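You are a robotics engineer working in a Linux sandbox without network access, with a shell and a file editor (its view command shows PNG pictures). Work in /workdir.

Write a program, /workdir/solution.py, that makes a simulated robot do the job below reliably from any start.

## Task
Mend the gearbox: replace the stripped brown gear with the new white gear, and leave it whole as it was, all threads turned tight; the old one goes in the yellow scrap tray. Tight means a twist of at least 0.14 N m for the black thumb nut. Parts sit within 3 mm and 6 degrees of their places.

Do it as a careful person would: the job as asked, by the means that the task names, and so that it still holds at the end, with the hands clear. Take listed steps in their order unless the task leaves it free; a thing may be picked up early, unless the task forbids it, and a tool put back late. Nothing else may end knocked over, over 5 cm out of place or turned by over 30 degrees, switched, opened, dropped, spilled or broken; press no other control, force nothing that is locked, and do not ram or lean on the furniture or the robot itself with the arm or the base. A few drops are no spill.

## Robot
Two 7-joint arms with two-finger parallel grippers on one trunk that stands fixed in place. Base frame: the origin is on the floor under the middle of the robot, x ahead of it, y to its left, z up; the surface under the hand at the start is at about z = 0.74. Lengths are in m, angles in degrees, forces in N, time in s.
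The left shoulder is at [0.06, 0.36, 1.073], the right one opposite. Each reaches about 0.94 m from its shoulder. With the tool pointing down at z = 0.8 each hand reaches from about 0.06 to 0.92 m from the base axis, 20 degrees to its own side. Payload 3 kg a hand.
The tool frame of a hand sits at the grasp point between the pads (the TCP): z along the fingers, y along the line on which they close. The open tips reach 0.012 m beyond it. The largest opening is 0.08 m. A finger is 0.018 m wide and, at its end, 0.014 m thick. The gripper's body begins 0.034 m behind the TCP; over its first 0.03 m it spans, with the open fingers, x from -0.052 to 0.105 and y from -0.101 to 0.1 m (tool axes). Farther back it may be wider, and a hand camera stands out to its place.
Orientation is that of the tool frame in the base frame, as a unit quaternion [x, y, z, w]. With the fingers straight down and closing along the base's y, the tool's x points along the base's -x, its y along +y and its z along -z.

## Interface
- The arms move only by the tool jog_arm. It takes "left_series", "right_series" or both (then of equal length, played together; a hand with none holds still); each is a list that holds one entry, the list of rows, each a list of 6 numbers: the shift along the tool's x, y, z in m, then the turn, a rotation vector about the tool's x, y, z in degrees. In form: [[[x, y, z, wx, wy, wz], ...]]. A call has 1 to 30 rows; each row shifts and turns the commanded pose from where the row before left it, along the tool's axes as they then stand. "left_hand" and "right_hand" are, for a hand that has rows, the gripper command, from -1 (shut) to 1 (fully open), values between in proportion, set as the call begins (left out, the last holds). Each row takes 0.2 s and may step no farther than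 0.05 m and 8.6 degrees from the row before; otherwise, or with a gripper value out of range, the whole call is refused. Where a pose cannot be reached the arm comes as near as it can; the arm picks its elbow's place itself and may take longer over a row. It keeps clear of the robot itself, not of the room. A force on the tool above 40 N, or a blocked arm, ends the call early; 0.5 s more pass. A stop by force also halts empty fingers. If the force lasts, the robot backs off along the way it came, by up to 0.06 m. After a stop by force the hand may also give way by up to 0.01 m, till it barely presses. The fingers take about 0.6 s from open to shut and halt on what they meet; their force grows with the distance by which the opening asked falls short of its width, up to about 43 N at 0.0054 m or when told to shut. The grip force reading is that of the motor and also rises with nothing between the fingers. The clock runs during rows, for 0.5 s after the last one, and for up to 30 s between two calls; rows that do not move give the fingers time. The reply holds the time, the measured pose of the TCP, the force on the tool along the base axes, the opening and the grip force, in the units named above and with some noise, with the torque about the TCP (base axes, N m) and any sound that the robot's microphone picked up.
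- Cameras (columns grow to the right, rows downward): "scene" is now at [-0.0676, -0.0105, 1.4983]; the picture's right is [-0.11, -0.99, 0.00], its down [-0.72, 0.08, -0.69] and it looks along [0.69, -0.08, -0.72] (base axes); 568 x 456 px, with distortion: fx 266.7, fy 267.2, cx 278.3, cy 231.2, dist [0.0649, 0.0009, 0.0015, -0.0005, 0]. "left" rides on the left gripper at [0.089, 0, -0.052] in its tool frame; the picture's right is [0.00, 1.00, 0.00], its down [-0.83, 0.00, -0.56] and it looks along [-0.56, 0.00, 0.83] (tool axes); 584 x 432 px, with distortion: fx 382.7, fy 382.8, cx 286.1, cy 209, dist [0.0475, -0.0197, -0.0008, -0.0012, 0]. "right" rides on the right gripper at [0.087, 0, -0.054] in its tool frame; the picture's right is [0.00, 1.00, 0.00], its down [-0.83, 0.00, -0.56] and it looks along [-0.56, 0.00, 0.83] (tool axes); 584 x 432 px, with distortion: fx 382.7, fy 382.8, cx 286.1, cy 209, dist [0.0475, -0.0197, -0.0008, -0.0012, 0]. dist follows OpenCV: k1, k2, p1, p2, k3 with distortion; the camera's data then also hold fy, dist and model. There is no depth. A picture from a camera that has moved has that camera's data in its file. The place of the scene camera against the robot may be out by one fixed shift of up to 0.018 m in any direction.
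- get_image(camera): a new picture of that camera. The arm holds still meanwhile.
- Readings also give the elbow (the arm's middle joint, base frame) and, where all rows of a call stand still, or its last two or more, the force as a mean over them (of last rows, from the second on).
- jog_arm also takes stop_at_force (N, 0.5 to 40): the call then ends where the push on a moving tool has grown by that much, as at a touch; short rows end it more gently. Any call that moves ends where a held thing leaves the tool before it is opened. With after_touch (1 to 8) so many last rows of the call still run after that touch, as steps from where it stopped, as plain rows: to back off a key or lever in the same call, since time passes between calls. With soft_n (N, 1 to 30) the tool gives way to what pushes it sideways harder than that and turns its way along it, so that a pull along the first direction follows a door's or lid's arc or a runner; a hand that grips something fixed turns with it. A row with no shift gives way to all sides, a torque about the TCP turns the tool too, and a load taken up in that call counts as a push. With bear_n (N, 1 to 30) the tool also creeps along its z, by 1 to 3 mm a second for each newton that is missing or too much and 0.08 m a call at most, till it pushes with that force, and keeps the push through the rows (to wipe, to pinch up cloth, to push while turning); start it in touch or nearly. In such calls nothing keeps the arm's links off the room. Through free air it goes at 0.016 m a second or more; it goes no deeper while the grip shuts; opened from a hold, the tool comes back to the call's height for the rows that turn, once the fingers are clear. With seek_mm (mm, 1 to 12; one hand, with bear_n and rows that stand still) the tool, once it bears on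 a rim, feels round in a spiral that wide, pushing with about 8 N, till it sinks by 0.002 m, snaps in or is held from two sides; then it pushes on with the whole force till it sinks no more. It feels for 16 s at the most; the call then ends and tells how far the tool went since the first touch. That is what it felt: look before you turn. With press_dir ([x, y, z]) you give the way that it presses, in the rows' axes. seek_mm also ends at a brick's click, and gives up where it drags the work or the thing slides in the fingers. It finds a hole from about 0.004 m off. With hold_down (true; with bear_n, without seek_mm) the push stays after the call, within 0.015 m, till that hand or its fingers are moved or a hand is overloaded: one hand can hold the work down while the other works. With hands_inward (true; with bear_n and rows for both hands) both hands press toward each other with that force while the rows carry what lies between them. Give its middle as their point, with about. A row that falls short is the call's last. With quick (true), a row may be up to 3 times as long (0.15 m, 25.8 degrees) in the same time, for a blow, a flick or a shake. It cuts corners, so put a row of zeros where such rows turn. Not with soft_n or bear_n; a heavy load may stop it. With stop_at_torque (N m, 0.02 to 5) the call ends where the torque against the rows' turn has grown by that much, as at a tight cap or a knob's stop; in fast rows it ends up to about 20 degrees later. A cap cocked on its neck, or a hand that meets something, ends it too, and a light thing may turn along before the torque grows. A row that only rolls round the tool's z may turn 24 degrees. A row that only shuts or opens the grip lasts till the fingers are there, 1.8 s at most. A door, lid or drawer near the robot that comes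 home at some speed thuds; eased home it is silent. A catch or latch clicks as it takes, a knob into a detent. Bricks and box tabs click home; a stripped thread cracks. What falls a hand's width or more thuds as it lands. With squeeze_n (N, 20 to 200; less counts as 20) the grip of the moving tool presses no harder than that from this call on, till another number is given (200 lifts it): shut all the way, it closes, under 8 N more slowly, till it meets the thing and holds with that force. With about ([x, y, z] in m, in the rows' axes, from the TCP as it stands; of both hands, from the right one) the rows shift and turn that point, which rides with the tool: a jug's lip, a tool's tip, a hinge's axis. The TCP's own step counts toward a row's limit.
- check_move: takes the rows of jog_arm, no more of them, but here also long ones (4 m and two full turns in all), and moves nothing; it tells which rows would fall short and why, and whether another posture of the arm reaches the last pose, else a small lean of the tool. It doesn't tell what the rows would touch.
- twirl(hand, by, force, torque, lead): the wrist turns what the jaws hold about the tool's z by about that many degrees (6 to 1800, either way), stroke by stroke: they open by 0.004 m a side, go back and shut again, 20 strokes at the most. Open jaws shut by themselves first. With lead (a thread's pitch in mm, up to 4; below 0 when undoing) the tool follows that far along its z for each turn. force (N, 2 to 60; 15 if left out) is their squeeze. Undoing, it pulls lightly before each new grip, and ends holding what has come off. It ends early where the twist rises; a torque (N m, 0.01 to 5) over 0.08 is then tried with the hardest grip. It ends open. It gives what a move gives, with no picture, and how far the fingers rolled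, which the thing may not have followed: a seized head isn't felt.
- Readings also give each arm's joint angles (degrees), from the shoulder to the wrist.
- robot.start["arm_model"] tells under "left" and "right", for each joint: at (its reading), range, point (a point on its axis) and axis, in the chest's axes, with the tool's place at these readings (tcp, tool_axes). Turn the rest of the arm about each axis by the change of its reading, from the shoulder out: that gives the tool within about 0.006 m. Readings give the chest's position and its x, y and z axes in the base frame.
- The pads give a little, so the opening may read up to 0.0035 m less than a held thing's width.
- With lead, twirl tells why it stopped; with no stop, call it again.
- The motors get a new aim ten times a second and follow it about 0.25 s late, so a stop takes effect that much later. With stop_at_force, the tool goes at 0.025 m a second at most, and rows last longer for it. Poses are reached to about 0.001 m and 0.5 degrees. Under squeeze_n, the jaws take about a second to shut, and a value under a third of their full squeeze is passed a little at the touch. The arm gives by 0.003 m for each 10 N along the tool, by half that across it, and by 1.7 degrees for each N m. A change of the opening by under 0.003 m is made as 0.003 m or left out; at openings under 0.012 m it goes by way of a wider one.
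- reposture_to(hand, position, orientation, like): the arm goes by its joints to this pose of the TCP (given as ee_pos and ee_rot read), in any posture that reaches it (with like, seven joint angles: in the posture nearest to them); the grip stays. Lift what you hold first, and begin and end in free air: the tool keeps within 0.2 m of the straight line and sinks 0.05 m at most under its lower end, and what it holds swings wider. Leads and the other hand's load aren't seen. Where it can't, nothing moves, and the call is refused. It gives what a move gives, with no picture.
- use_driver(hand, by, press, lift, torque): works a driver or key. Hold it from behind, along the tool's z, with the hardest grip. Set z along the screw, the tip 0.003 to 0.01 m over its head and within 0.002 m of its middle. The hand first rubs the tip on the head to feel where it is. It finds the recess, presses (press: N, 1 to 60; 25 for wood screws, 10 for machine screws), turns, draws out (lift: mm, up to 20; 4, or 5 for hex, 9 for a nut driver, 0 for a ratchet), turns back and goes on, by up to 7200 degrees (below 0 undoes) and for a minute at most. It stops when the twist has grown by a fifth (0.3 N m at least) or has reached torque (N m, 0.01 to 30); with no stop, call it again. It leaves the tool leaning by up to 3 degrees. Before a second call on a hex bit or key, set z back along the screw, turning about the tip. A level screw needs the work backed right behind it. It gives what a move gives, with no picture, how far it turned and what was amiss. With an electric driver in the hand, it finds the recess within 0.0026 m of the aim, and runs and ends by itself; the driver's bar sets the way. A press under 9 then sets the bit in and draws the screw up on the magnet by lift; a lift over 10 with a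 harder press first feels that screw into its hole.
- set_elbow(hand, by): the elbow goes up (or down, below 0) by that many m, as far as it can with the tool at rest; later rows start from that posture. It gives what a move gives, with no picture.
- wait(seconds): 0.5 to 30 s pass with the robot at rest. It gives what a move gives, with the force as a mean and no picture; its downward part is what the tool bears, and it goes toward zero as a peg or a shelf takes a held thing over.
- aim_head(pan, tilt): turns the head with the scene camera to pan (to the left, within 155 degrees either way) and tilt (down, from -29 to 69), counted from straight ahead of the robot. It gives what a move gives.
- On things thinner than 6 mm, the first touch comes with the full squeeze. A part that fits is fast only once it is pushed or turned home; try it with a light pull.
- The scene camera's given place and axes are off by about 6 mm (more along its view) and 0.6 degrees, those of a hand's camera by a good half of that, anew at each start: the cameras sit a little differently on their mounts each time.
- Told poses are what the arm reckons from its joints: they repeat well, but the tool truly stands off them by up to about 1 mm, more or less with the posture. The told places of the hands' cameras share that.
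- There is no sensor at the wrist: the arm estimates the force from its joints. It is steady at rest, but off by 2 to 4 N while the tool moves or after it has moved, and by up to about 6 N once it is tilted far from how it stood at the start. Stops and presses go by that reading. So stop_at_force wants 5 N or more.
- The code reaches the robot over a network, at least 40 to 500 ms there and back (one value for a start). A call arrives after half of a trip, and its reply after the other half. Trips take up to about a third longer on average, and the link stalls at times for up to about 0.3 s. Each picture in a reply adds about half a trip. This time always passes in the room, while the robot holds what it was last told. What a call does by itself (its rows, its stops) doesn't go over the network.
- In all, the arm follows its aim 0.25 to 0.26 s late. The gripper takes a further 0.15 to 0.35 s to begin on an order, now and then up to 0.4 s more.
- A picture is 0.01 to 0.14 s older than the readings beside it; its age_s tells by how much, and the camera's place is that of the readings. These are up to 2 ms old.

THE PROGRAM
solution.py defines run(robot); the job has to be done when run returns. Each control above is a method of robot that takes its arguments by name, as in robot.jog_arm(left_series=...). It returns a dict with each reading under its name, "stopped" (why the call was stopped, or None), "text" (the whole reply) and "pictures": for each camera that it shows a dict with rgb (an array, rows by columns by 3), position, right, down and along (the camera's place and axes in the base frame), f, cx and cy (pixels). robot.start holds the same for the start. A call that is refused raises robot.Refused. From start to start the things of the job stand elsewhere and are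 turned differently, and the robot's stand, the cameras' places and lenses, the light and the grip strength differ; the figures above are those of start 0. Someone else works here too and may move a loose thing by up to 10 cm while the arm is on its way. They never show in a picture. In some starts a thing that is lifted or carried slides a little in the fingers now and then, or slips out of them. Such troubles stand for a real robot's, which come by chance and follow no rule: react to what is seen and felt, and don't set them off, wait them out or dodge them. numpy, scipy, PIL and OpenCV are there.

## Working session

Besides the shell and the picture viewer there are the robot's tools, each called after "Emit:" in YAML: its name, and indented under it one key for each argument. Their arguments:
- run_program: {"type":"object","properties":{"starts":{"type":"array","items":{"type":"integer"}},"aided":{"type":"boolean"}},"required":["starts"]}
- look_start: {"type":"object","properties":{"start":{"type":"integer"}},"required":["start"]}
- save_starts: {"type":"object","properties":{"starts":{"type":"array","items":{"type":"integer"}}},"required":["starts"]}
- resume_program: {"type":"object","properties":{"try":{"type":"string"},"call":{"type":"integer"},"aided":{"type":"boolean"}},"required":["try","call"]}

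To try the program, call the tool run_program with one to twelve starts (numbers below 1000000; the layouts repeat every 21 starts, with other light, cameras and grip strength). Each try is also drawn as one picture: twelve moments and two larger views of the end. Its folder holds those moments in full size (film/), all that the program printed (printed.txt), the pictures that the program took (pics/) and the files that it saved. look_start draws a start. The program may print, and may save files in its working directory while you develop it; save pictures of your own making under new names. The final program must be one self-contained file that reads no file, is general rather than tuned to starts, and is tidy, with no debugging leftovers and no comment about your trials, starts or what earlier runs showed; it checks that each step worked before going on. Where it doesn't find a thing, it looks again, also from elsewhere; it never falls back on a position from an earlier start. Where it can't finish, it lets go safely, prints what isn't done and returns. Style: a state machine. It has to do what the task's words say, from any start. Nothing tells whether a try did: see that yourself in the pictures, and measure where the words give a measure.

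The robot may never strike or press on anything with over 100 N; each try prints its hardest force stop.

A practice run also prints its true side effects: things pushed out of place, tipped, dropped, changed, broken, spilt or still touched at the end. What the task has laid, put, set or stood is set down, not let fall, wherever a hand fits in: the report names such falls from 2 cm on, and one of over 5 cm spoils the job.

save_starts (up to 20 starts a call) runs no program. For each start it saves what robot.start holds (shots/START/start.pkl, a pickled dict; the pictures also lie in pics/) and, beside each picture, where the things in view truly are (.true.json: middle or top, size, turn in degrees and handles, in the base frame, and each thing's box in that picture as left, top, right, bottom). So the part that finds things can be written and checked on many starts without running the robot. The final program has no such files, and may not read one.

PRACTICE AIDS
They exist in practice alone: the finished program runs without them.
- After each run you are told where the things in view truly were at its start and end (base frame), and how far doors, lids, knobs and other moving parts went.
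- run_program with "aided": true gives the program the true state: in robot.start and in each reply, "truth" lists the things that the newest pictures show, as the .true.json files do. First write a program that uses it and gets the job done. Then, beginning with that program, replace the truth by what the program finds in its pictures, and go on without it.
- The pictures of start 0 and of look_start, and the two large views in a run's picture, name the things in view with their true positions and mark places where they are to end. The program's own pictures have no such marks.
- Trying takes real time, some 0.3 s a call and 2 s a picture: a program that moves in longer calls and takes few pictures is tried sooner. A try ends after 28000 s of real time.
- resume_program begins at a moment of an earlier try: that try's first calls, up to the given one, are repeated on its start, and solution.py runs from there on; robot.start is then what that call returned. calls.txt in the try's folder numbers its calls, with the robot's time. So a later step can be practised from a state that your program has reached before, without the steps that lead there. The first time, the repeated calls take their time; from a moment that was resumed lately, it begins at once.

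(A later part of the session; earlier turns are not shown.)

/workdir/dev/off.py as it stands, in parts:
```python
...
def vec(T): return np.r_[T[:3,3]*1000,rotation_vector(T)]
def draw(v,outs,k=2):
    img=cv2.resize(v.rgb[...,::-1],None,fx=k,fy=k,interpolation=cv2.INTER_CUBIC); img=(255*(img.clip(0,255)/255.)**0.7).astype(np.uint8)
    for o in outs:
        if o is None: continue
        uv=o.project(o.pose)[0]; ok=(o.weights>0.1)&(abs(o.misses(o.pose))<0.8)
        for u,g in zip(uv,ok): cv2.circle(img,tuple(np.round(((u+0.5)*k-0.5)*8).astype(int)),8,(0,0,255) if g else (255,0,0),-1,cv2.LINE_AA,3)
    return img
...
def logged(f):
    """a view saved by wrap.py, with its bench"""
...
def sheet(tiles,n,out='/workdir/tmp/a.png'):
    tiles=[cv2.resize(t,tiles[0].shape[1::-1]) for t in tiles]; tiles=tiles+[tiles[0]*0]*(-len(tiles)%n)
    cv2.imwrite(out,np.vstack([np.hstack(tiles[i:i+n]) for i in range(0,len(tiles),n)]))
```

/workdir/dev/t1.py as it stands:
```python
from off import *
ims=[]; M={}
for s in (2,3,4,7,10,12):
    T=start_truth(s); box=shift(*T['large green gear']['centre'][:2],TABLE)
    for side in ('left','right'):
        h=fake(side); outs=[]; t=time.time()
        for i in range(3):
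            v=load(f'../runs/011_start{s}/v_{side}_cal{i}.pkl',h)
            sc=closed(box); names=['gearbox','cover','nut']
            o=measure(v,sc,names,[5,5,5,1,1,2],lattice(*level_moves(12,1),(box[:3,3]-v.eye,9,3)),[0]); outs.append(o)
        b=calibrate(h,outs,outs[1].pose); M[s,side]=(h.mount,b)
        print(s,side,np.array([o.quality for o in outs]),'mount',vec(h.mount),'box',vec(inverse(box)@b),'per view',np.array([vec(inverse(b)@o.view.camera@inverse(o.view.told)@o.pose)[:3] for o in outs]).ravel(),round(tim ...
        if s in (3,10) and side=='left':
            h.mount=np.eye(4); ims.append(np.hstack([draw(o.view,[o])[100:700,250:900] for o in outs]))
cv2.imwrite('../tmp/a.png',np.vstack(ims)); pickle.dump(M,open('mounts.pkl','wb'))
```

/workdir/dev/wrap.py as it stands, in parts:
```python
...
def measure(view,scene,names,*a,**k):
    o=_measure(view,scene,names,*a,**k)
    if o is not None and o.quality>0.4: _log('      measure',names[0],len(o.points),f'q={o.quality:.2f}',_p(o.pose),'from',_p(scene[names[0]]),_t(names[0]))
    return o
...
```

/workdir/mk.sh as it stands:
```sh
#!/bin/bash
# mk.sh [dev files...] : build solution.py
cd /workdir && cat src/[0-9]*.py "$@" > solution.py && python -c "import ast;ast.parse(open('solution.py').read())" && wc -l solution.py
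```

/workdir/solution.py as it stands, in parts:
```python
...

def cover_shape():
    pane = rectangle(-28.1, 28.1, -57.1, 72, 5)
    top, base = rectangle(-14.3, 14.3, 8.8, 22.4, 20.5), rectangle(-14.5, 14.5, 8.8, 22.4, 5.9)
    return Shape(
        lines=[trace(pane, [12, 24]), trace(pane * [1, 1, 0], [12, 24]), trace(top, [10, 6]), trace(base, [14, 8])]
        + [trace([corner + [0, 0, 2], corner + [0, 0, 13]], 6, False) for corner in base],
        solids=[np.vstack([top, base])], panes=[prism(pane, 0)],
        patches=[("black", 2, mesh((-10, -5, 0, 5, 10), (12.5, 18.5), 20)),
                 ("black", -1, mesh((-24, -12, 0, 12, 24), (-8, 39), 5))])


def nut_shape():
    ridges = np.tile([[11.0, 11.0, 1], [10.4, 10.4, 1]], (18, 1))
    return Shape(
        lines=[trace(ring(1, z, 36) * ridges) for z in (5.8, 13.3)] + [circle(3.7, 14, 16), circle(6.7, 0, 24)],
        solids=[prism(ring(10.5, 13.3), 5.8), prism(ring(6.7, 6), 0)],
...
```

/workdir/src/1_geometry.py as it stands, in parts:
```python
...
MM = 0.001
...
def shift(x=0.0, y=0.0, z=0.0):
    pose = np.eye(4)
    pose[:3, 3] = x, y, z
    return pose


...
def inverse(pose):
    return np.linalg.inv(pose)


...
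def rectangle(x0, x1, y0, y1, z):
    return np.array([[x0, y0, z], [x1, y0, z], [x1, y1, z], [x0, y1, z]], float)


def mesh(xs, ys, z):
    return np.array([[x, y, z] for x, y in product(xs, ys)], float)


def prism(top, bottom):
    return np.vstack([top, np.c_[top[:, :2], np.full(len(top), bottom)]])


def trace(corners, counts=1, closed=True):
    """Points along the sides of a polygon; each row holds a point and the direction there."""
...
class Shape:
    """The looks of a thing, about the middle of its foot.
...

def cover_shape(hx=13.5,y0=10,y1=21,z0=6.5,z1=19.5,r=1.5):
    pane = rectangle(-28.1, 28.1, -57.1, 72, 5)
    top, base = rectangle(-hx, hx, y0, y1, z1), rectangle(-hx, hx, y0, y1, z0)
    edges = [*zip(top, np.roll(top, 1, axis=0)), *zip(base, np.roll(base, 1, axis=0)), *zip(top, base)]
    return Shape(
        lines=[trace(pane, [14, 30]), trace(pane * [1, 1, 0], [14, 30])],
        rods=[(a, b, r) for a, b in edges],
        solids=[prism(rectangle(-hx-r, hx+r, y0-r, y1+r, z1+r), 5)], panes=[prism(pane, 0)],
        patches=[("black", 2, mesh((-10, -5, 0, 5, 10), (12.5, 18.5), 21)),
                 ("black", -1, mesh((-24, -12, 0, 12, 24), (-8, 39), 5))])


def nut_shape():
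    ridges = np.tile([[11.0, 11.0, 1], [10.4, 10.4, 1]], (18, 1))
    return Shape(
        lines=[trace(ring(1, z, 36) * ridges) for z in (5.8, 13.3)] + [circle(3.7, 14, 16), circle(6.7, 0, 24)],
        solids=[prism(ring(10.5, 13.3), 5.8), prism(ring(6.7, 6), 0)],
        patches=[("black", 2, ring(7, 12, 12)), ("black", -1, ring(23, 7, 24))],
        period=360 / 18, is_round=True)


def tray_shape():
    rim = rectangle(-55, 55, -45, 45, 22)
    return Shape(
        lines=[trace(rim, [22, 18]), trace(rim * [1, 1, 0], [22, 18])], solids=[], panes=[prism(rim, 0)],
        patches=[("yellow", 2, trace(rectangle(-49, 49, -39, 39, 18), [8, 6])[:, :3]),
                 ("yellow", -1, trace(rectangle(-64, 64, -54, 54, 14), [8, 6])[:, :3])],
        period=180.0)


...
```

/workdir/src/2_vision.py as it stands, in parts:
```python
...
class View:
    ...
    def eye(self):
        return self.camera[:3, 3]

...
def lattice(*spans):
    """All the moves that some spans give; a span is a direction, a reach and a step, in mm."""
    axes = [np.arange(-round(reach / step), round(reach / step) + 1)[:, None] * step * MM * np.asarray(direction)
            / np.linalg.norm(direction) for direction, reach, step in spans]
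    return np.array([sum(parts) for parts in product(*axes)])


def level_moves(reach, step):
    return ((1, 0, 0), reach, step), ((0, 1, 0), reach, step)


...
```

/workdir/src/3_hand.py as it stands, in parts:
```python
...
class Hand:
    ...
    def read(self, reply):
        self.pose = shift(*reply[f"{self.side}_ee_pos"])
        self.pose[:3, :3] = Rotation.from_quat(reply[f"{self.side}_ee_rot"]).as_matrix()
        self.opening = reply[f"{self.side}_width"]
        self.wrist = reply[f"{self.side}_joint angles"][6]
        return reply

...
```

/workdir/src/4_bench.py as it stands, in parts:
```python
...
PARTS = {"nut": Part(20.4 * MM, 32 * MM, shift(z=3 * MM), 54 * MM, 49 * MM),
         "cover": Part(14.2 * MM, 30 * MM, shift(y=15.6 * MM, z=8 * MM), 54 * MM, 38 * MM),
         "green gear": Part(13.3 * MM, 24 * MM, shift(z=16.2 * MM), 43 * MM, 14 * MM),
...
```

View /workdir/tmp/a.png

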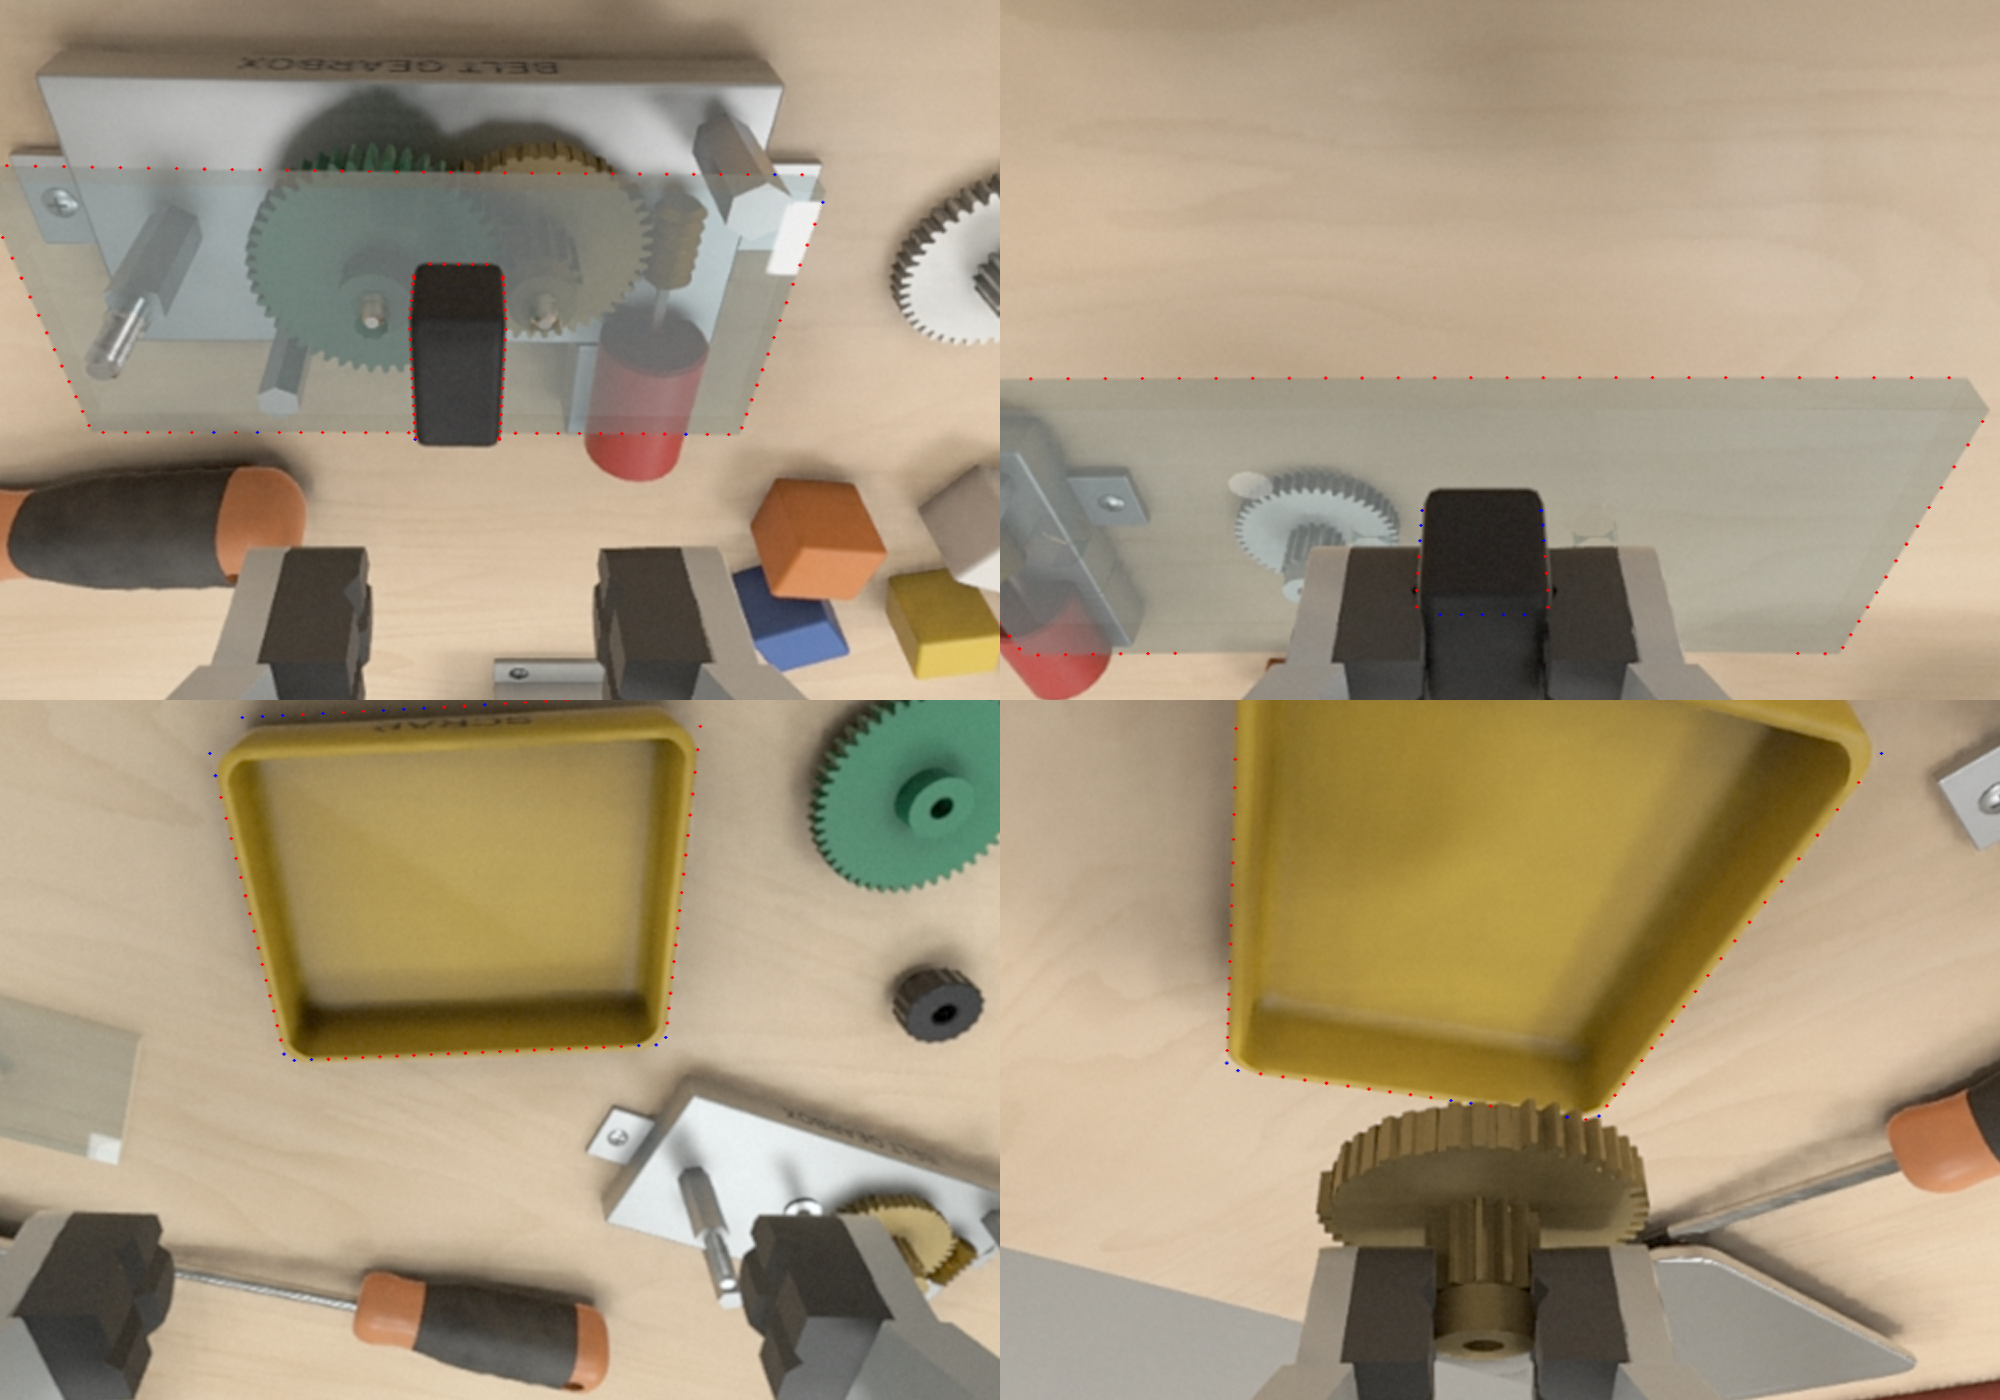

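```bash
cd /workdir && python - <<'EOF'
p='src/1_geometry.py'; s=open(p).read()
old=s[s.index('def cover_shape'):s.index('def nut_shape')]
s=s.replace(old,'''def cover_shape():
    """A clear pane with a handle, whose rounded edges are rods round a core."""
    pane = rectangle(-28.1, 28.1, -57.1, 72, 5)
    top, base = (rectangle(-13.6, 13.6, 9.4, 21.1, z) for z in (19.8, 7.0))
    edges = [*zip(top, np.roll(top, 1, axis=0)), *zip(base, np.roll(base, 1, axis=0)), *zip(top, base)]
    handle = [corner + 1.5 * out for corner in (*top, *base) for out in (*np.eye(3), *-np.eye(3))]
    return Shape(
        lines=[trace(pane, [14, 30]), trace(pane * [1, 1, 0], [14, 30])],
        rods=[(a, b, 1.5) for a, b in edges],
        solids=[handle], panes=[prism(pane, 0)],
        patches=[("black", 2, mesh((-10, -5, 0, 5, 10), (12.5, 18.5), 21)),
                 ("black", -1, mesh((-24, -12, 0, 12, 24), (-8, 39), 5))])


''')
old=s[s.index('def tray_shape'):s.index('        patches=[("yellow"')]
s=s.replace(old,'''def tray_shape():
    rim, foot = rectangle(-55, 55, -45, 45, 22), rectangle(-53, 53, -43, 43, 0)
    return Shape(
        lines=[trace(rim, [22, 18]), trace(foot, [22, 18])], solids=[], panes=[np.vstack([rim, foot])],
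''')
open(p,'w').write(s)
p='src/4_bench.py'; s=open(p).read()
s=s.replace('shift(y=15.6 * MM, z=8 * MM)','shift(y=15.3 * MM, z=8 * MM)')
open(p,'w').write(s)
EOF
cd dev; cat > t17.py <<'EOF'
from off import *
V=[logged(f'../runs/013_start{s}/v{i:03d}.pkl') for s in (0,12,7,1) for i in (14,15,16)]
O=[measure(v,v.bench.scene,['cover'],[1.5,1.5,.6,.4,.4,3],lattice(*level_moves(2,0.5)),[0]) for v in V]
print(np.array([o.quality for o in O]),[len(o.points) for o in O])
for o in O[::3]: print(vec(inverse(o.view.hand.gearbox)@o.pose))
T=[logged(f'../runs/013_start{s}/v{i:03d}.pkl') for s in (0,12,7,1) for i in (8,20,22)]
OT=[measure(v,v.bench.scene,['tray'],[3,3,.7,.4,.4,5],lattice(*level_moves(5,0.5))) for v in T if 'tray' in v.bench.scene]; print(np.array([o.quality for o in OT]))
sheet([draw(o.view,[o],2)[50:800,100:1100] for o in (O[3],O[4],OT[0],OT[3])],2)
EOF
python t17.py; python t1.py | cut -c1-130; cd ..; ./mk.sh dev/wrap.py
```

```text
[0.91 0.85 0.82 0.93 0.8  0.92 0.88 0.87 0.95 0.9  0.83 0.9 ] [144, 87, 149, 139, 93, 145, 144, 87, 149, 145, 94, 149]
[ 0.01  0.05 38.17 -0.3   0.06 -0.15]
[-0.06  0.23 37.99 -0.29  0.06 -0.16]
[-0.16 -0.07 38.12 -0.17  0.11 -0.17]
[ 0.2   0.39 38.14 -0.23  0.13 -0.14]
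[0.81 0.82 0.89 0.82 0.91 0.82 0.7  0.79]
2 left [0.76 0.75 0.83] mount [ 3.34 -2.73  1.57  0.37  0.01  0.38] box [-0.16 -0.07 -0.09 -0.07  0.08  0.09] per view [ 0.04  0.0
2 right [0.8  0.77 0.73] mount [-1.56 -2.02  3.77  0.05  0.02  0.2 ] box [ 0.53 -0.34  0.15  0.09  0.03  0.  ] per view [-0.25  0.
3 left [0.66 0.79 0.79] mount [ 0.15  4.03  1.45  0.01 -0.02  0.25] box [-0.16 -0.41  0.44 -0.04  0.15  0.07] per view [-0.13 -0.2
3 right [0.83 0.79 0.76] mount [2.73 0.17 1.12 0.35 0.12 0.1 ] box [-0.93  1.01  1.31  0.05  0.01 -0.08] per view [ 0.62  0.3  -0.
4 left [0.75 0.77 0.81] mount [-3.93 -1.33 -1.28 -0.12  0.19  0.08] box [-0.09 -0.18  0.08 -0.12  0.13 -0.01] per view [ 0.17 -0.2
4 right [0.86 0.83 0.83] mount [-1.27  2.49 -2.3  -0.07 -0.09  0.12] box [-0.18  0.15  0.   -0.02  0.08  0.12] per view [ 0.26  0.
7 left [0.75 0.73 0.81] mount [ 2.17 -4.55 -1.56  0.03  0.29 -0.24] box [-0.33  0.1   0.19 -0.06  0.01  0.02] per view [ 0.08  0.1
7 right [0.84 0.79 0.77] mount [-0.21 -1.45  0.72  0.29  0.43  0.08] box [-0.54  0.12  0.28 -0.02  0.09  0.04] per view [-0.19  0.
10 left [0.77 0.82 0.78] mount [-2.66  3.12 -2.94 -0.03  0.59 -0.09] box [-0.4   0.38 -0.29  0.03  0.11  0.14] per view [-0.45  0.
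10 right [0.84 0.8  0.87] mount [ 0.83 -2.73  3.02 -0.23  0.22  0.04] box [-0.78  0.56  0.15 -0.01  0.11 -0.03] per view [-0.25 -0
12 left [0.7  0.8  0.84] mount [-1.07  0.55  0.43  0.01  0.08  0.03] box [-0.92 -1.13  1.31 -0.13  0.15 -0.17] per view [ 0.12 -0.
12 right [0.82 0.79 0.81] mount [ 3.6   3.94 -3.04  0.05 -0.3   0.28] box [-0.6  -0.26  0.2  -0.05  0.07 -0.04] per view [ 0.45  0
1427 solution.py
```

Emit:
run_program:
  starts: [0,12,7,1,16,18,4,19]
  aided: true

```text
start 0: the program ran to its end; ended at 636 s after 139 calls; force stops 0; side effects: none; picture: runs/014_start0/film.png
truly, at the start (base frame, m): new white gear middle [0.629, 0.123, 0.751], turned -67.0 degrees; large green gear middle [0.735, 0.021, 0.766], turned -90.0 degrees; clear gearbox cover middle [0.735, 0.028, 0.788], turned -90.0 degrees; black thumb nut middle [0.735, -0.022, 0.79], turned -90.0 degrees; stripped brown gear middle [0.735, 0.052, 0.765], turned -90.0 degrees; scrap top [0.666, -0.131, 0.744], turned -66.0 degrees; yellow scrap tray middle [0.666, -0.131, 0.751], turned -66.0 degrees; cross screwdriver middle [0.845, -0.11, 0.755], turned -82.0 degrees; white block middle [0.838, 0.194, 0.752], turned -22.0 degrees; green block middle [0.843, 0.246, 0.752], turned -39.0 degrees; orange block middle [0.843, 0.142, 0.752], turned -5.0 degrees; parts scale tare button middle [0.874, -0.325, 0.759], slid to -0.0 (shut 0.0, open 0.002); front carton flap middle [0.878, 0.387, 0.825], turned to 25.0 degrees (shut 180.0, open 0.0)
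truly, at the end (base frame, m): new white gear middle [0.735, 0.052, 0.765], turned -8.0 degrees; large green gear middle [0.735, 0.021, 0.766], turned -90.0 degrees; clear gearbox cover middle [0.735, 0.028, 0.788], turned -90.0 degrees; black thumb nut middle [0.735, -0.022, 0.79], turned 129.0 degrees; stripped brown gear middle [0.667, -0.131, 0.755], turned -33.0 degrees; scrap top [0.667, -0.131, 0.744], turned -66.0 degrees
truly, parts that move: parts scale tare button slides from 0 (shut) to 2 (open) mm: -0 at the start, -0 to -0 on the way, -0 at the end; front carton flap turns from 180 (shut) to 0 (open) degrees: 25 at the start, 25 to 25 on the way, 25 at the end; belt speed dial turns from -120 (shut) to 120 (open) degrees: 0 at the start, 0 to 0 on the way, 0 at the end; belt toggle switch turns from 0 (shut) to 25 (open) degrees: 0 at the start, 0 to 0 on the way, 0 at the end
The gearbox is mended.
t 635.9

start 12: the program ran to its end; ended at 640 s after 146 calls; force stops 0; side effects: none; picture: runs/014_start12/film.png
truly, at the start (base frame, m): new white gear middle [0.798, 0.16, 0.751], turned -97.0 degrees; large green gear middle [0.785, 0.021, 0.766], turned -90.0 degrees; clear gearbox cover middle [0.785, 0.028, 0.788], turned -90.0 degrees; black thumb nut middle [0.785, -0.022, 0.79], turned -90.0 degrees; stripped brown gear middle [0.785, 0.052, 0.765], turned -90.0 degrees; scrap top [0.733, -0.127, 0.744], turned -60.0 degrees; yellow scrap tray middle [0.733, -0.127, 0.751], turned -60.0 degrees; cross screwdriver middle [0.895, -0.11, 0.755], turned -82.0 degrees
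truly, at the end (base frame, m): new white gear middle [0.785, 0.052, 0.765], turned -173.0 degrees; large green gear middle [0.785, 0.021, 0.766], turned -105.0 degrees; clear gearbox cover middle [0.785, 0.028, 0.788], turned -90.0 degrees; stripped brown gear middle [0.732, -0.127, 0.755], turned -93.0 degrees; scrap top [0.733, -0.127, 0.744], turned -60.0 degrees
truly, parts that move: parts scale tare button slides from 0 (shut) to 2 (open) mm: -0 at the start, -0 to -0 on the way, -0 at the end; belt speed dial turns from -120 (shut) to 120 (open) degrees: 0 at the start, 0 to 0 on the way, 0 at the end; belt toggle switch turns from 0 (shut) to 25 (open) degrees: 0 at the start, 0 to 0 on the way, 0 at the end; front carton flap turns from 180 (shut) to 0 (open) degrees: 25 at the start, 25 to 25 on the way, 25 at the end
The gearbox is mended.
t 640.2

start 7: the program ran to its end; ended at 599 s after 138 calls; force stops 0; side effects: none; picture: runs/014_start7/film.png
truly, at the start (base frame, m): new white gear middle [0.643, 0.11, 0.751], turned -12.0 degrees; large green gear middle [0.685, -0.079, 0.766], turned -90.0 degrees; clear gearbox cover middle [0.685, -0.072, 0.788], turned -90.0 degrees; black thumb nut middle [0.685, -0.122, 0.79], turned -90.0 degrees; stripped brown gear middle [0.685, -0.048, 0.765], turned -90.0 degrees; scrap top [0.577, -0.054, 0.744], turned -157.0 degrees; front carton flap middle [0.828, 0.287, 0.825], turned to 25.0 degrees (shut 180.0, open 0.0); parts scale tare button middle [0.824, -0.425, 0.759], slid to -0.0 (shut 0.0, open 0.002); green block middle [0.793, 0.146, 0.752], turned -39.0 degrees; cross screwdriver middle [0.795, -0.21, 0.755], turned -82.0 degrees; white block middle [0.788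, 0.094, 0.752], turned -22.0 degrees; right carton flap middle [0.902, 0.206, 0.827], turned to 38.0 degrees (shut 180.0, open 0.0); orange block middle [0.793, 0.042, 0.752], turned -5.0 degrees; yellow scrap tray middle [0.577, -0.054, 0.751], turned -157.0 degrees; red block middle [0.835, 0.15, 0.752], turned -90.0 degrees; yellow block middle [0.84, 0.098, 0.752], turned -73.0 degrees
truly, at the end (base frame, m): new white gear middle [0.685, -0.048, 0.765], turned -8.0 degrees; large green gear middle [0.685, -0.079, 0.766], turned -60.0 degrees; clear gearbox cover middle [0.685, -0.071, 0.788], turned -90.0 degrees; black thumb nut middle [0.685, -0.122, 0.79], turned 146.0 degrees; stripped brown gear middle [0.576, -0.053, 0.755], turned -100.0 degrees; scrap top [0.577, -0.054, 0.744], turned -157.0 degrees
truly, parts that move: front carton flap turns from 180 (shut) to 0 (open) degrees: 25 at the start, 25 to 25 on the way, 25 at the end; parts scale tare button slides from 0 (shut) to 2 (open) mm: -0 at the start, -0 to -0 on the way, -0 at the end; right carton flap turns from 180 (shut) to 0 (open) degrees: 38 at the start, 38 to 38 on the way, 38 at the end; belt speed dial turns from -120 (shut) to 120 (open) degrees: 0 at the start, 0 to 0 on the way, 0 at the end; belt toggle switch turns from 0 (shut) to 25 (open) degrees: 0 at the start, 0 to 0 on the way, 0 at the end
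The gearbox is mended.
t 599.0

start 1: the program ran to its end; ended at 613 s after 141 calls; force stops 0; side effects: none; picture: runs/014_start1/film.png
truly, at the start (base frame, m): new white gear middle [0.674, 0.087, 0.751], turned 99.0 degrees; large green gear middle [0.785, 0.071, 0.766], turned -90.0 degrees; clear gearbox cover middle [0.785, 0.078, 0.788], turned -90.0 degrees; black thumb nut middle [0.785, 0.028, 0.79], turned -90.0 degrees; stripped brown gear middle [0.785, 0.102, 0.765], turned -90.0 degrees; scrap top [0.753, -0.12, 0.744], turned -60.0 degrees; yellow scrap tray middle [0.753, -0.12, 0.751], turned -60.0 degrees
truly, at the end (base frame, m): new white gear middle [0.785, 0.102, 0.765], turned 171.0 degrees; large green gear middle [0.785, 0.071, 0.766], turned -105.0 degrees; clear gearbox cover middle [0.785, 0.078, 0.788], turned -90.0 degrees; black thumb nut middle [0.785, 0.028, 0.79], turned -93.0 degrees; stripped brown gear middle [0.752, -0.12, 0.755], turned -20.0 degrees; scrap top [0.753, -0.12, 0.744], turned -60.0 degrees
truly, parts that move: belt speed dial turns from -120 (shut) to 120 (open) degrees: 0 at the start, 0 to 0 on the way, 0 at the end; belt toggle switch turns from 0 (shut) to 25 (open) degrees: 0 at the start, 0 to 0 on the way, 0 at the end; right carton flap turns from 180 (shut) to 0 (open) degrees: 38 at the start, 38 to 38 on the way, 38 at the end; parts scale tare button slides from 0 (shut) to 2 (open) mm: -0 at the start, -0 to -0 on the way, -0 at the end
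The gearbox is mended.
t 613.1

start 16: the program ran to its end; ended at 628 s after 145 calls; force stops 0; side effects: none; picture: runs/014_start16/film.png
truly, at the start (base frame, m): new white gear middle [0.747, 0.125, 0.751], turned 160.0 degrees; large green gear middle [0.785, 0.021, 0.766], turned -90.0 degrees; clear gearbox cover middle [0.785, 0.028, 0.788], turned -90.0 degrees; black thumb nut middle [0.785, -0.022, 0.79], turned -90.0 degrees; stripped brown gear middle [0.785, 0.052, 0.765], turned -90.0 degrees; scrap top [0.77, -0.217, 0.744], turned -121.0 degrees; yellow scrap tray middle [0.77, -0.217, 0.751], turned -121.0 degrees
truly, at the end (base frame, m): new white gear middle [0.785, 0.052, 0.765], turned -123.0 degrees; large green gear middle [0.785, 0.021, 0.766], turned -120.0 degrees; clear gearbox cover middle [0.785, 0.028, 0.788], turned -90.0 degrees; black thumb nut middle [0.785, -0.022, 0.79], turned 101.0 degrees; stripped brown gear middle [0.766, -0.218, 0.755], turned -121.0 degrees; scrap top [0.77, -0.217, 0.744], turned -121.0 degrees
truly, parts that move: belt speed dial turns from -120 (shut) to 120 (open) degrees: 0 at the start, 0 to 0 on the way, 0 at the end; parts scale tare button slides from 0 (shut) to 2 (open) mm: -0 at the start, -0 to -0 on the way, -0 at the end; belt toggle switch turns from 0 (shut) to 25 (open) degrees: 0 at the start, 0 to 0 on the way, 0 at the end
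While trying to fit the white gear: the fingers do not get round the white gear.
The gearbox is mended.
t 627.6

start 18: the program ran to its end; ended at 596 s after 140 calls; force stops 0; side effects: none; picture: runs/014_start18/film.png
truly, at the start (base frame, m): new white gear middle [0.709, 0.138, 0.751], turned 21.0 degrees; large green gear middle [0.735, -0.079, 0.766], turned -90.0 degrees; clear gearbox cover middle [0.735, -0.072, 0.788], turned -90.0 degrees; black thumb nut middle [0.735, -0.122, 0.79], turned -90.0 degrees; stripped brown gear middle [0.735, -0.048, 0.765], turned -90.0 degrees; scrap top [0.659, -0.241, 0.744], turned -66.0 degrees; yellow scrap tray middle [0.659, -0.241, 0.751], turned -66.0 degrees; front carton flap middle [0.878, 0.287, 0.825], turned to 25.0 degrees (shut 180.0, open 0.0); green block middle [0.843, 0.146, 0.752], turned -39.0 degrees; white block middle [0.838, 0.094, 0.752], turned -22.0 degrees; cross screwdriver middle [0.845, -0.21, 0.755], turned -82.0 degrees; orange block middle [0.843, 0.042, 0.752], turned -5.0 degrees; red block middle [0.885, 0.15, 0.752], turned -90.0 degrees
truly, at the end (base frame, m): new white gear middle [0.735, -0.048, 0.765], turned -49.0 degrees; large green gear middle [0.735, -0.079, 0.766], turned -150.0 degrees; clear gearbox cover middle [0.735, -0.072, 0.788], turned -90.0 degrees; black thumb nut middle [0.735, -0.122, 0.79], turned 124.0 degrees; stripped brown gear middle [0.658, -0.243, 0.755], turned -124.0 degrees; scrap top [0.659, -0.241, 0.744], turned -66.0 degrees; yellow scrap tray middle [0.659, -0.241, 0.751], turned -66.0 degrees
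truly, parts that move: front carton flap turns from 180 (shut) to 0 (open) degrees: 25 at the start, 25 to 25 on the way, 25 at the end; belt speed dial turns from -120 (shut) to 120 (open) degrees: 0 at the start, 0 to 0 on the way, 0 at the end; belt toggle switch turns from 0 (shut) to 25 (open) degrees: 0 at the start, 0 to 0 on the way, 0 at the end; parts scale tare button slides from 0 (shut) to 2 (open) mm: -0 at the start, -0 to -0 on the way, -0 at the end
The gearbox is mended.
t 596.0

start 4: the program ran to its end; ended at 640 s after 162 calls; force stops 0; side effects: none; picture: runs/014_start4/film.png
truly, at the start (base frame, m): new white gear middle [0.728, -0.134, 0.751], turned 80.0 degrees; large green gear middle [0.735, 0.021, 0.766], turned -90.0 degrees; clear gearbox cover middle [0.735, 0.028, 0.788], turned -90.0 degrees; black thumb nut middle [0.735, -0.022, 0.79], turned -90.0 degrees; stripped brown gear middle [0.735, 0.052, 0.765], turned -90.0 degrees; scrap top [0.626, 0.052, 0.744], turned -131.0 degrees; front carton flap middle [0.878, 0.387, 0.825], turned to 25.0 degrees (shut 180.0, open 0.0); green block middle [0.843, 0.246, 0.752], turned -39.0 degrees; yellow scrap tray middle [0.626, 0.052, 0.751], turned -131.0 degrees; white block middle [0.838, 0.194, 0.752], turned -22.0 degrees; orange block middle [0.843, 0.142, 0.752], turned -5.0 degrees; red block middle [0.885, 0.25, 0.752], turned -90.0 degrees; right carton flap middle [0.952, 0.306, 0.827], turned to 38.0 degrees (shut 180.0, open 0.0); yellow block middle [0.89, 0.198, 0.752], turned -73.0 degrees; blue block middle [0.885, 0.146, 0.752], turned -56.0 degrees; sixth signal lead middle [0.892, 0.477, 0.75]
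truly, at the end (base frame, m): new white gear middle [0.735, 0.052, 0.765], turned 33.0 degrees; large green gear middle [0.735, 0.021, 0.766], turned -90.0 degrees; clear gearbox cover middle [0.735, 0.028, 0.788], turned -90.0 degrees; black thumb nut middle [0.735, -0.022, 0.79], turned -70.0 degrees; stripped brown gear middle [0.626, 0.054, 0.755], turned -25.0 degrees; scrap top [0.626, 0.052, 0.744], turned -131.0 degrees
truly, parts that move: front carton flap turns from 180 (shut) to 0 (open) degrees: 25 at the start, 25 to 25 on the way, 25 at the end; right carton flap turns from 180 (shut) to 0 (open) degrees: 38 at the start, 38 to 38 on the way, 38 at the end; belt speed dial turns from -120 (shut) to 120 (open) degrees: 0 at the start, 0 to 0 on the way, 0 at the end; belt toggle switch turns from 0 (shut) to 25 (open) degrees: 0 at the start, 0 to 0 on the way, 0 at the end; parts scale tare button slides from 0 (shut) to 2 (open) mm: -0 at the start, -0 to -0 on the way, -0 at the end
While trying to fit the white gear: the fingers have not closed on the white gear.
The gearbox is mended.
t 639.5

start 19: the program ran to its end; ended at 628 s after 160 calls; force stops 0; side effects: none; picture: runs/014_start19/film.png
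truly, at the start (base frame, m): new white gear middle [0.685, -0.129, 0.751], turned 173.0 degrees; large green gear middle [0.735, 0.021, 0.766], turned -90.0 degrees; clear gearbox cover middle [0.735, 0.028, 0.788], turned -90.0 degrees; black thumb nut middle [0.735, -0.022, 0.79], turned -90.0 degrees; stripped brown gear middle [0.735, 0.052, 0.765], turned -90.0 degrees; scrap top [0.71, 0.189, 0.744], turned -79.0 degrees; parts scale tare button middle [0.874, -0.325, 0.759], slid to -0.0 (shut 0.0, open 0.002); cross screwdriver middle [0.845, -0.11, 0.755], turned -82.0 degrees; front carton flap middle [0.878, 0.387, 0.825], turned to 25.0 degrees (shut 180.0, open 0.0); yellow scrap tray middle [0.71, 0.189, 0.751], turned -79.0 degrees; green block middle [0.843, 0.246, 0.752], turned -39.0 degrees; white block middle [0.838, 0.194, 0.752], turned -22.0 degrees; right carton flap middle [0.952, 0.306, 0.827], turned to 38.0 degrees (shut 180.0, open 0.0); parts scale middle [0.96, -0.27, 0.749], turned -90.0 degrees; red block middle [0.885, 0.25, 0.752], turned -90.0 degrees; orange block middle [0.843, 0.142, 0.752], turned -5.0 degrees
truly, at the end (base frame, m): new white gear middle [0.735, 0.052, 0.765], turned 123.0 degrees; large green gear middle [0.735, 0.021, 0.766], turned -90.0 degrees; clear gearbox cover middle [0.735, 0.029, 0.788], turned -90.0 degrees; black thumb nut middle [0.735, -0.022, 0.79], turned -53.0 degrees; stripped brown gear middle [0.707, 0.188, 0.755], turned -5.0 degrees; scrap top [0.71, 0.189, 0.744], turned -79.0 degrees
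truly, parts that move: parts scale tare button slides from 0 (shut) to 2 (open) mm: -0 at the start, -0 to -0 on the way, -0 at the end; front carton flap turns from 180 (shut) to 0 (open) degrees: 25 at the start, 25 to 25 on the way, 25 at the end; right carton flap turns from 180 (shut) to 0 (open) degrees: 38 at the start, 38 to 38 on the way, 38 at the end; belt speed dial turns from -120 (shut) to 120 (open) degrees: 0 at the start, 0 to 0 on the way, 0 at the end; belt toggle switch turns from 0 (shut) to 25 (open) degrees: 0 at the start, 0 to 0 on the way, 0 at the end; left carton flap turns from 180 (shut) to 0 (open) degrees: -0 at the start, -0 to -0 on the way, -0 at the end; back carton flap turns from 180 (shut) to 0 (open) degrees: 68 at the start, 68 to 68 on the way, 68 at the end
While trying to start the thumb nut on its stud: the nut cannot be lined up by sight.
The gearbox is mended.
t 628.3
```

```bash
cd /workdir && cat > dev/sumlog.sh <<'EOF'
#!/bin/bash
for d in "$@"; do echo "== $d"; grep -E "twirl hand=[a-z]* by=[0-9]|lower False|EXC|see_load False|see .* False|reach" $d/log.txt | sed -e 's/ lead=1.0 force=25//' -e "s/'stops.*//" | cut -c1-210; done
EOF
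chmod +x dev/sumlog.sh; dev/sumlog.sh runs/014_start*
```

```text
== runs/014_start0
 500.4 #125     twirl hand=right by=720 torque=0.25 -> 735.4 -21.7 61.5 w=32.4 f=[-0.9, -0.9, -1.0] j7=3.3  ['fingers rolled: 720.0', 'strokes: 6']
 569.3 #129     twirl hand=right by=1800 torque=0.25 -> 735.0 -21.6 58.8 w=32.0 f=[-1.8, -3.0, -1.9] j7=104.2  ['fingers rolled: 1010.0', 'strokes: 7']
 626.0 #133     twirl hand=right by=1800 torque=0.25 -> 734.8 -22.4 58.0 w=32.4 f=[1.7, -1.3, -0.8] j7=-30.2 STOP the twist at the wrist rose to the torque asked for ['fingers rolled: 500.0', 'strokes: 6']
== runs/014_start1
 474.9 #126     twirl hand=left by=720 torque=0.25 -> 785.7 27.4 62.5 w=32.2 f=[1.1, 1.0, 0.8] j7=-173.8  ['fingers rolled: 720.0', 'strokes: 5']
 548.4 #130     twirl hand=left by=1800 torque=0.25 -> 786.9 26.3 61.9 w=32.2 f=[0.7, 0.9, -0.3] j7=-196.1  ['fingers rolled: 1100.0', 'strokes: 7']
 598.6 #134     twirl hand=left by=1800 torque=0.25 -> 785.7 28.1 60.3 w=33.0 f=[1.7, 2.0, 1.4] j7=-110.7 STOP the twist at the wrist rose to the torque asked for ['fingers rolled: 472.0', 'strokes: 5']
== runs/014_start12
 326.6 #74    lower False off [-0.11 -0.21  3.53]
 498.9 #132     twirl hand=right by=720 torque=0.25 -> 784.4 -21.9 63.3 w=32.6 f=[-0.9, -0.9, 1.0] j7=-11.0  ['fingers rolled: 720.0', 'strokes: 6']
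 567.6 #136     twirl hand=right by=1800 torque=0.25 -> 783.1 -21.7 63.4 w=32.3 f=[-1.1, -0.1, 1.1] j7=98.4  ['fingers rolled: 1000.0', 'strokes: 7']
 630.6 #140     twirl hand=right by=1800 torque=0.25 -> 785.1 -22.1 58.4 w=33.0 f=[0.8, -0.9, 0.9] j7=-65.0 STOP the twist at the wrist rose to the torque asked for ['fingers rolled: 530.0', 'strokes: 7']
== runs/014_start16
 333.2 #79  !!! EXC Setback('the fingers do not get round the white gear')
 488.9 #131     twirl hand=right by=720 torque=0.25 -> 784.6 -23.1 62.0 w=32.5 f=[0.0, 0.8, -0.4] j7=6.6  ['fingers rolled: 720.0', 'strokes: 6']
 556.9 #135     twirl hand=right by=1800 torque=0.25 -> 787.8 -22.8 59.2 w=32.2 f=[1.6, 2.2, -1.9] j7=99.0  ['fingers rolled: 1000.0', 'strokes: 7']
 618.4 #139     twirl hand=right by=1800 torque=0.25 -> 784.8 -23.7 59.1 w=32.5 f=[2.0, 1.2, -0.9] j7=-49.4 STOP the twist at the wrist rose to the torque asked for ['fingers rolled: 464.0', 'strokes: 7']
== runs/014_start18
 467.0 #126     twirl hand=right by=720 torque=0.25 -> 735.5 -123.1 63.1 w=32.4 f=[-1.1, -0.1, -0.5] j7=5.8  ['fingers rolled: 720.0', 'strokes: 6']
 534.9 #130     twirl hand=right by=1800 torque=0.25 -> 735.5 -122.8 61.1 w=32.4 f=[-0.3, -1.1, 0.3] j7=110.4  ['fingers rolled: 1020.0', 'strokes: 7']
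 588.8 #134     twirl hand=right by=1800 torque=0.25 -> 735.6 -122.9 58.3 w=33.0 f=[-0.6, -0.3, 0.1] j7=36.8 STOP the twist at the wrist rose to the torque asked for ['fingers rolled: 432.0', 'strokes: 6']
== runs/014_start19
  32.1 #16      see white gear False ['brown gear', 'green gear', 'cover', 'nut'] 0.2s
  35.5 #18      see white gear False ['brown gear', 'green gear', 'cover', 'nut'] 0.2s
  38.7 #20      see white gear False ['brown gear', 'green gear', 'cover', 'nut'] 0.2s
 422.8 #128 !!! EXC Setback('the nut cannot be lined up by sight')
 496.0 #146     twirl hand=left by=720 torque=0.25 -> 734.9 -22.0 61.8 w=32.3 f=[0.7, 0.5, -1.3] j7=-161.6  ['fingers rolled: 720.0', 'strokes: 5']
 569.3 #150     twirl hand=left by=1800 torque=0.25 -> 734.3 -21.4 58.7 w=32.3 f=[0.0, 1.8, -0.2] j7=-188.1  ['fingers rolled: 1100.0', 'strokes: 7']
 618.6 #154     twirl hand=left by=1800 torque=0.25 -> 734.9 -22.2 57.5 w=33.0 f=[0.2, 1.2, -1.1] j7=-107.2 STOP the twist at the wrist rose to the torque asked for ['fingers rolled: 472.0', 'strokes: 5']
== runs/014_start4
  34.4 #16      see white gear False ['brown gear', 'green gear', 'cover', 'nut'] 0.2s
  37.7 #18      see white gear False ['brown gear', 'green gear', 'cover', 'nut'] 0.2s
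 348.6 #84  !!! EXC Setback('the fingers have not closed on the white gear')
 351.7 #87      see white gear False [] 0.1s
 354.1 #89      see white gear False [] 0.1s
 359.4 #93      see white gear False [] 0.4s
 361.9 #95      see white gear False [] 0.4s
 509.0 #148     twirl hand=left by=720 torque=0.25 -> 734.8 -22.1 62.2 w=32.5 f=[-0.9, -0.8, -1.0] j7=-158.1  ['fingers rolled: 720.0', 'strokes: 5']
 583.5 #152     twirl hand=left by=1800 torque=0.25 -> 735.0 -21.1 59.7 w=32.6 f=[0.2, 0.8, -1.5] j7=-188.2  ['fingers rolled: 1100.0', 'strokes: 7']
 629.1 #156     twirl hand=left by=1800 torque=0.25 -> 734.7 -22.4 58.2 w=32.1 f=[-0.4, 0.8, 0.2] j7=-117.2 STOP the twist at the wrist rose to the torque asked for ['fingers rolled: 332.0', 'strokes: 5']
== runs/014_start7
 465.7 #124     twirl hand=right by=720 torque=0.25 -> 684.1 -122.8 62.7 w=32.5 f=[-0.2, 0.0, -0.5] j7=6.9  ['fingers rolled: 720.0', 'strokes: 6']
 534.9 #128     twirl hand=right by=1800 torque=0.25 -> 685.0 -122.7 58.8 w=32.5 f=[-0.1, -0.8, 0.1] j7=118.0  ['fingers rolled: 1030.0', 'strokes: 7']
 590.0 #132     twirl hand=right by=1800 torque=0.25 -> 684.9 -122.8 57.6 w=33.1 f=[0.4, -0.4, -0.8] j7=49.9 STOP the twist at the wrist rose to the torque asked for ['fingers rolled: 442.0', 'strokes: 6']
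```

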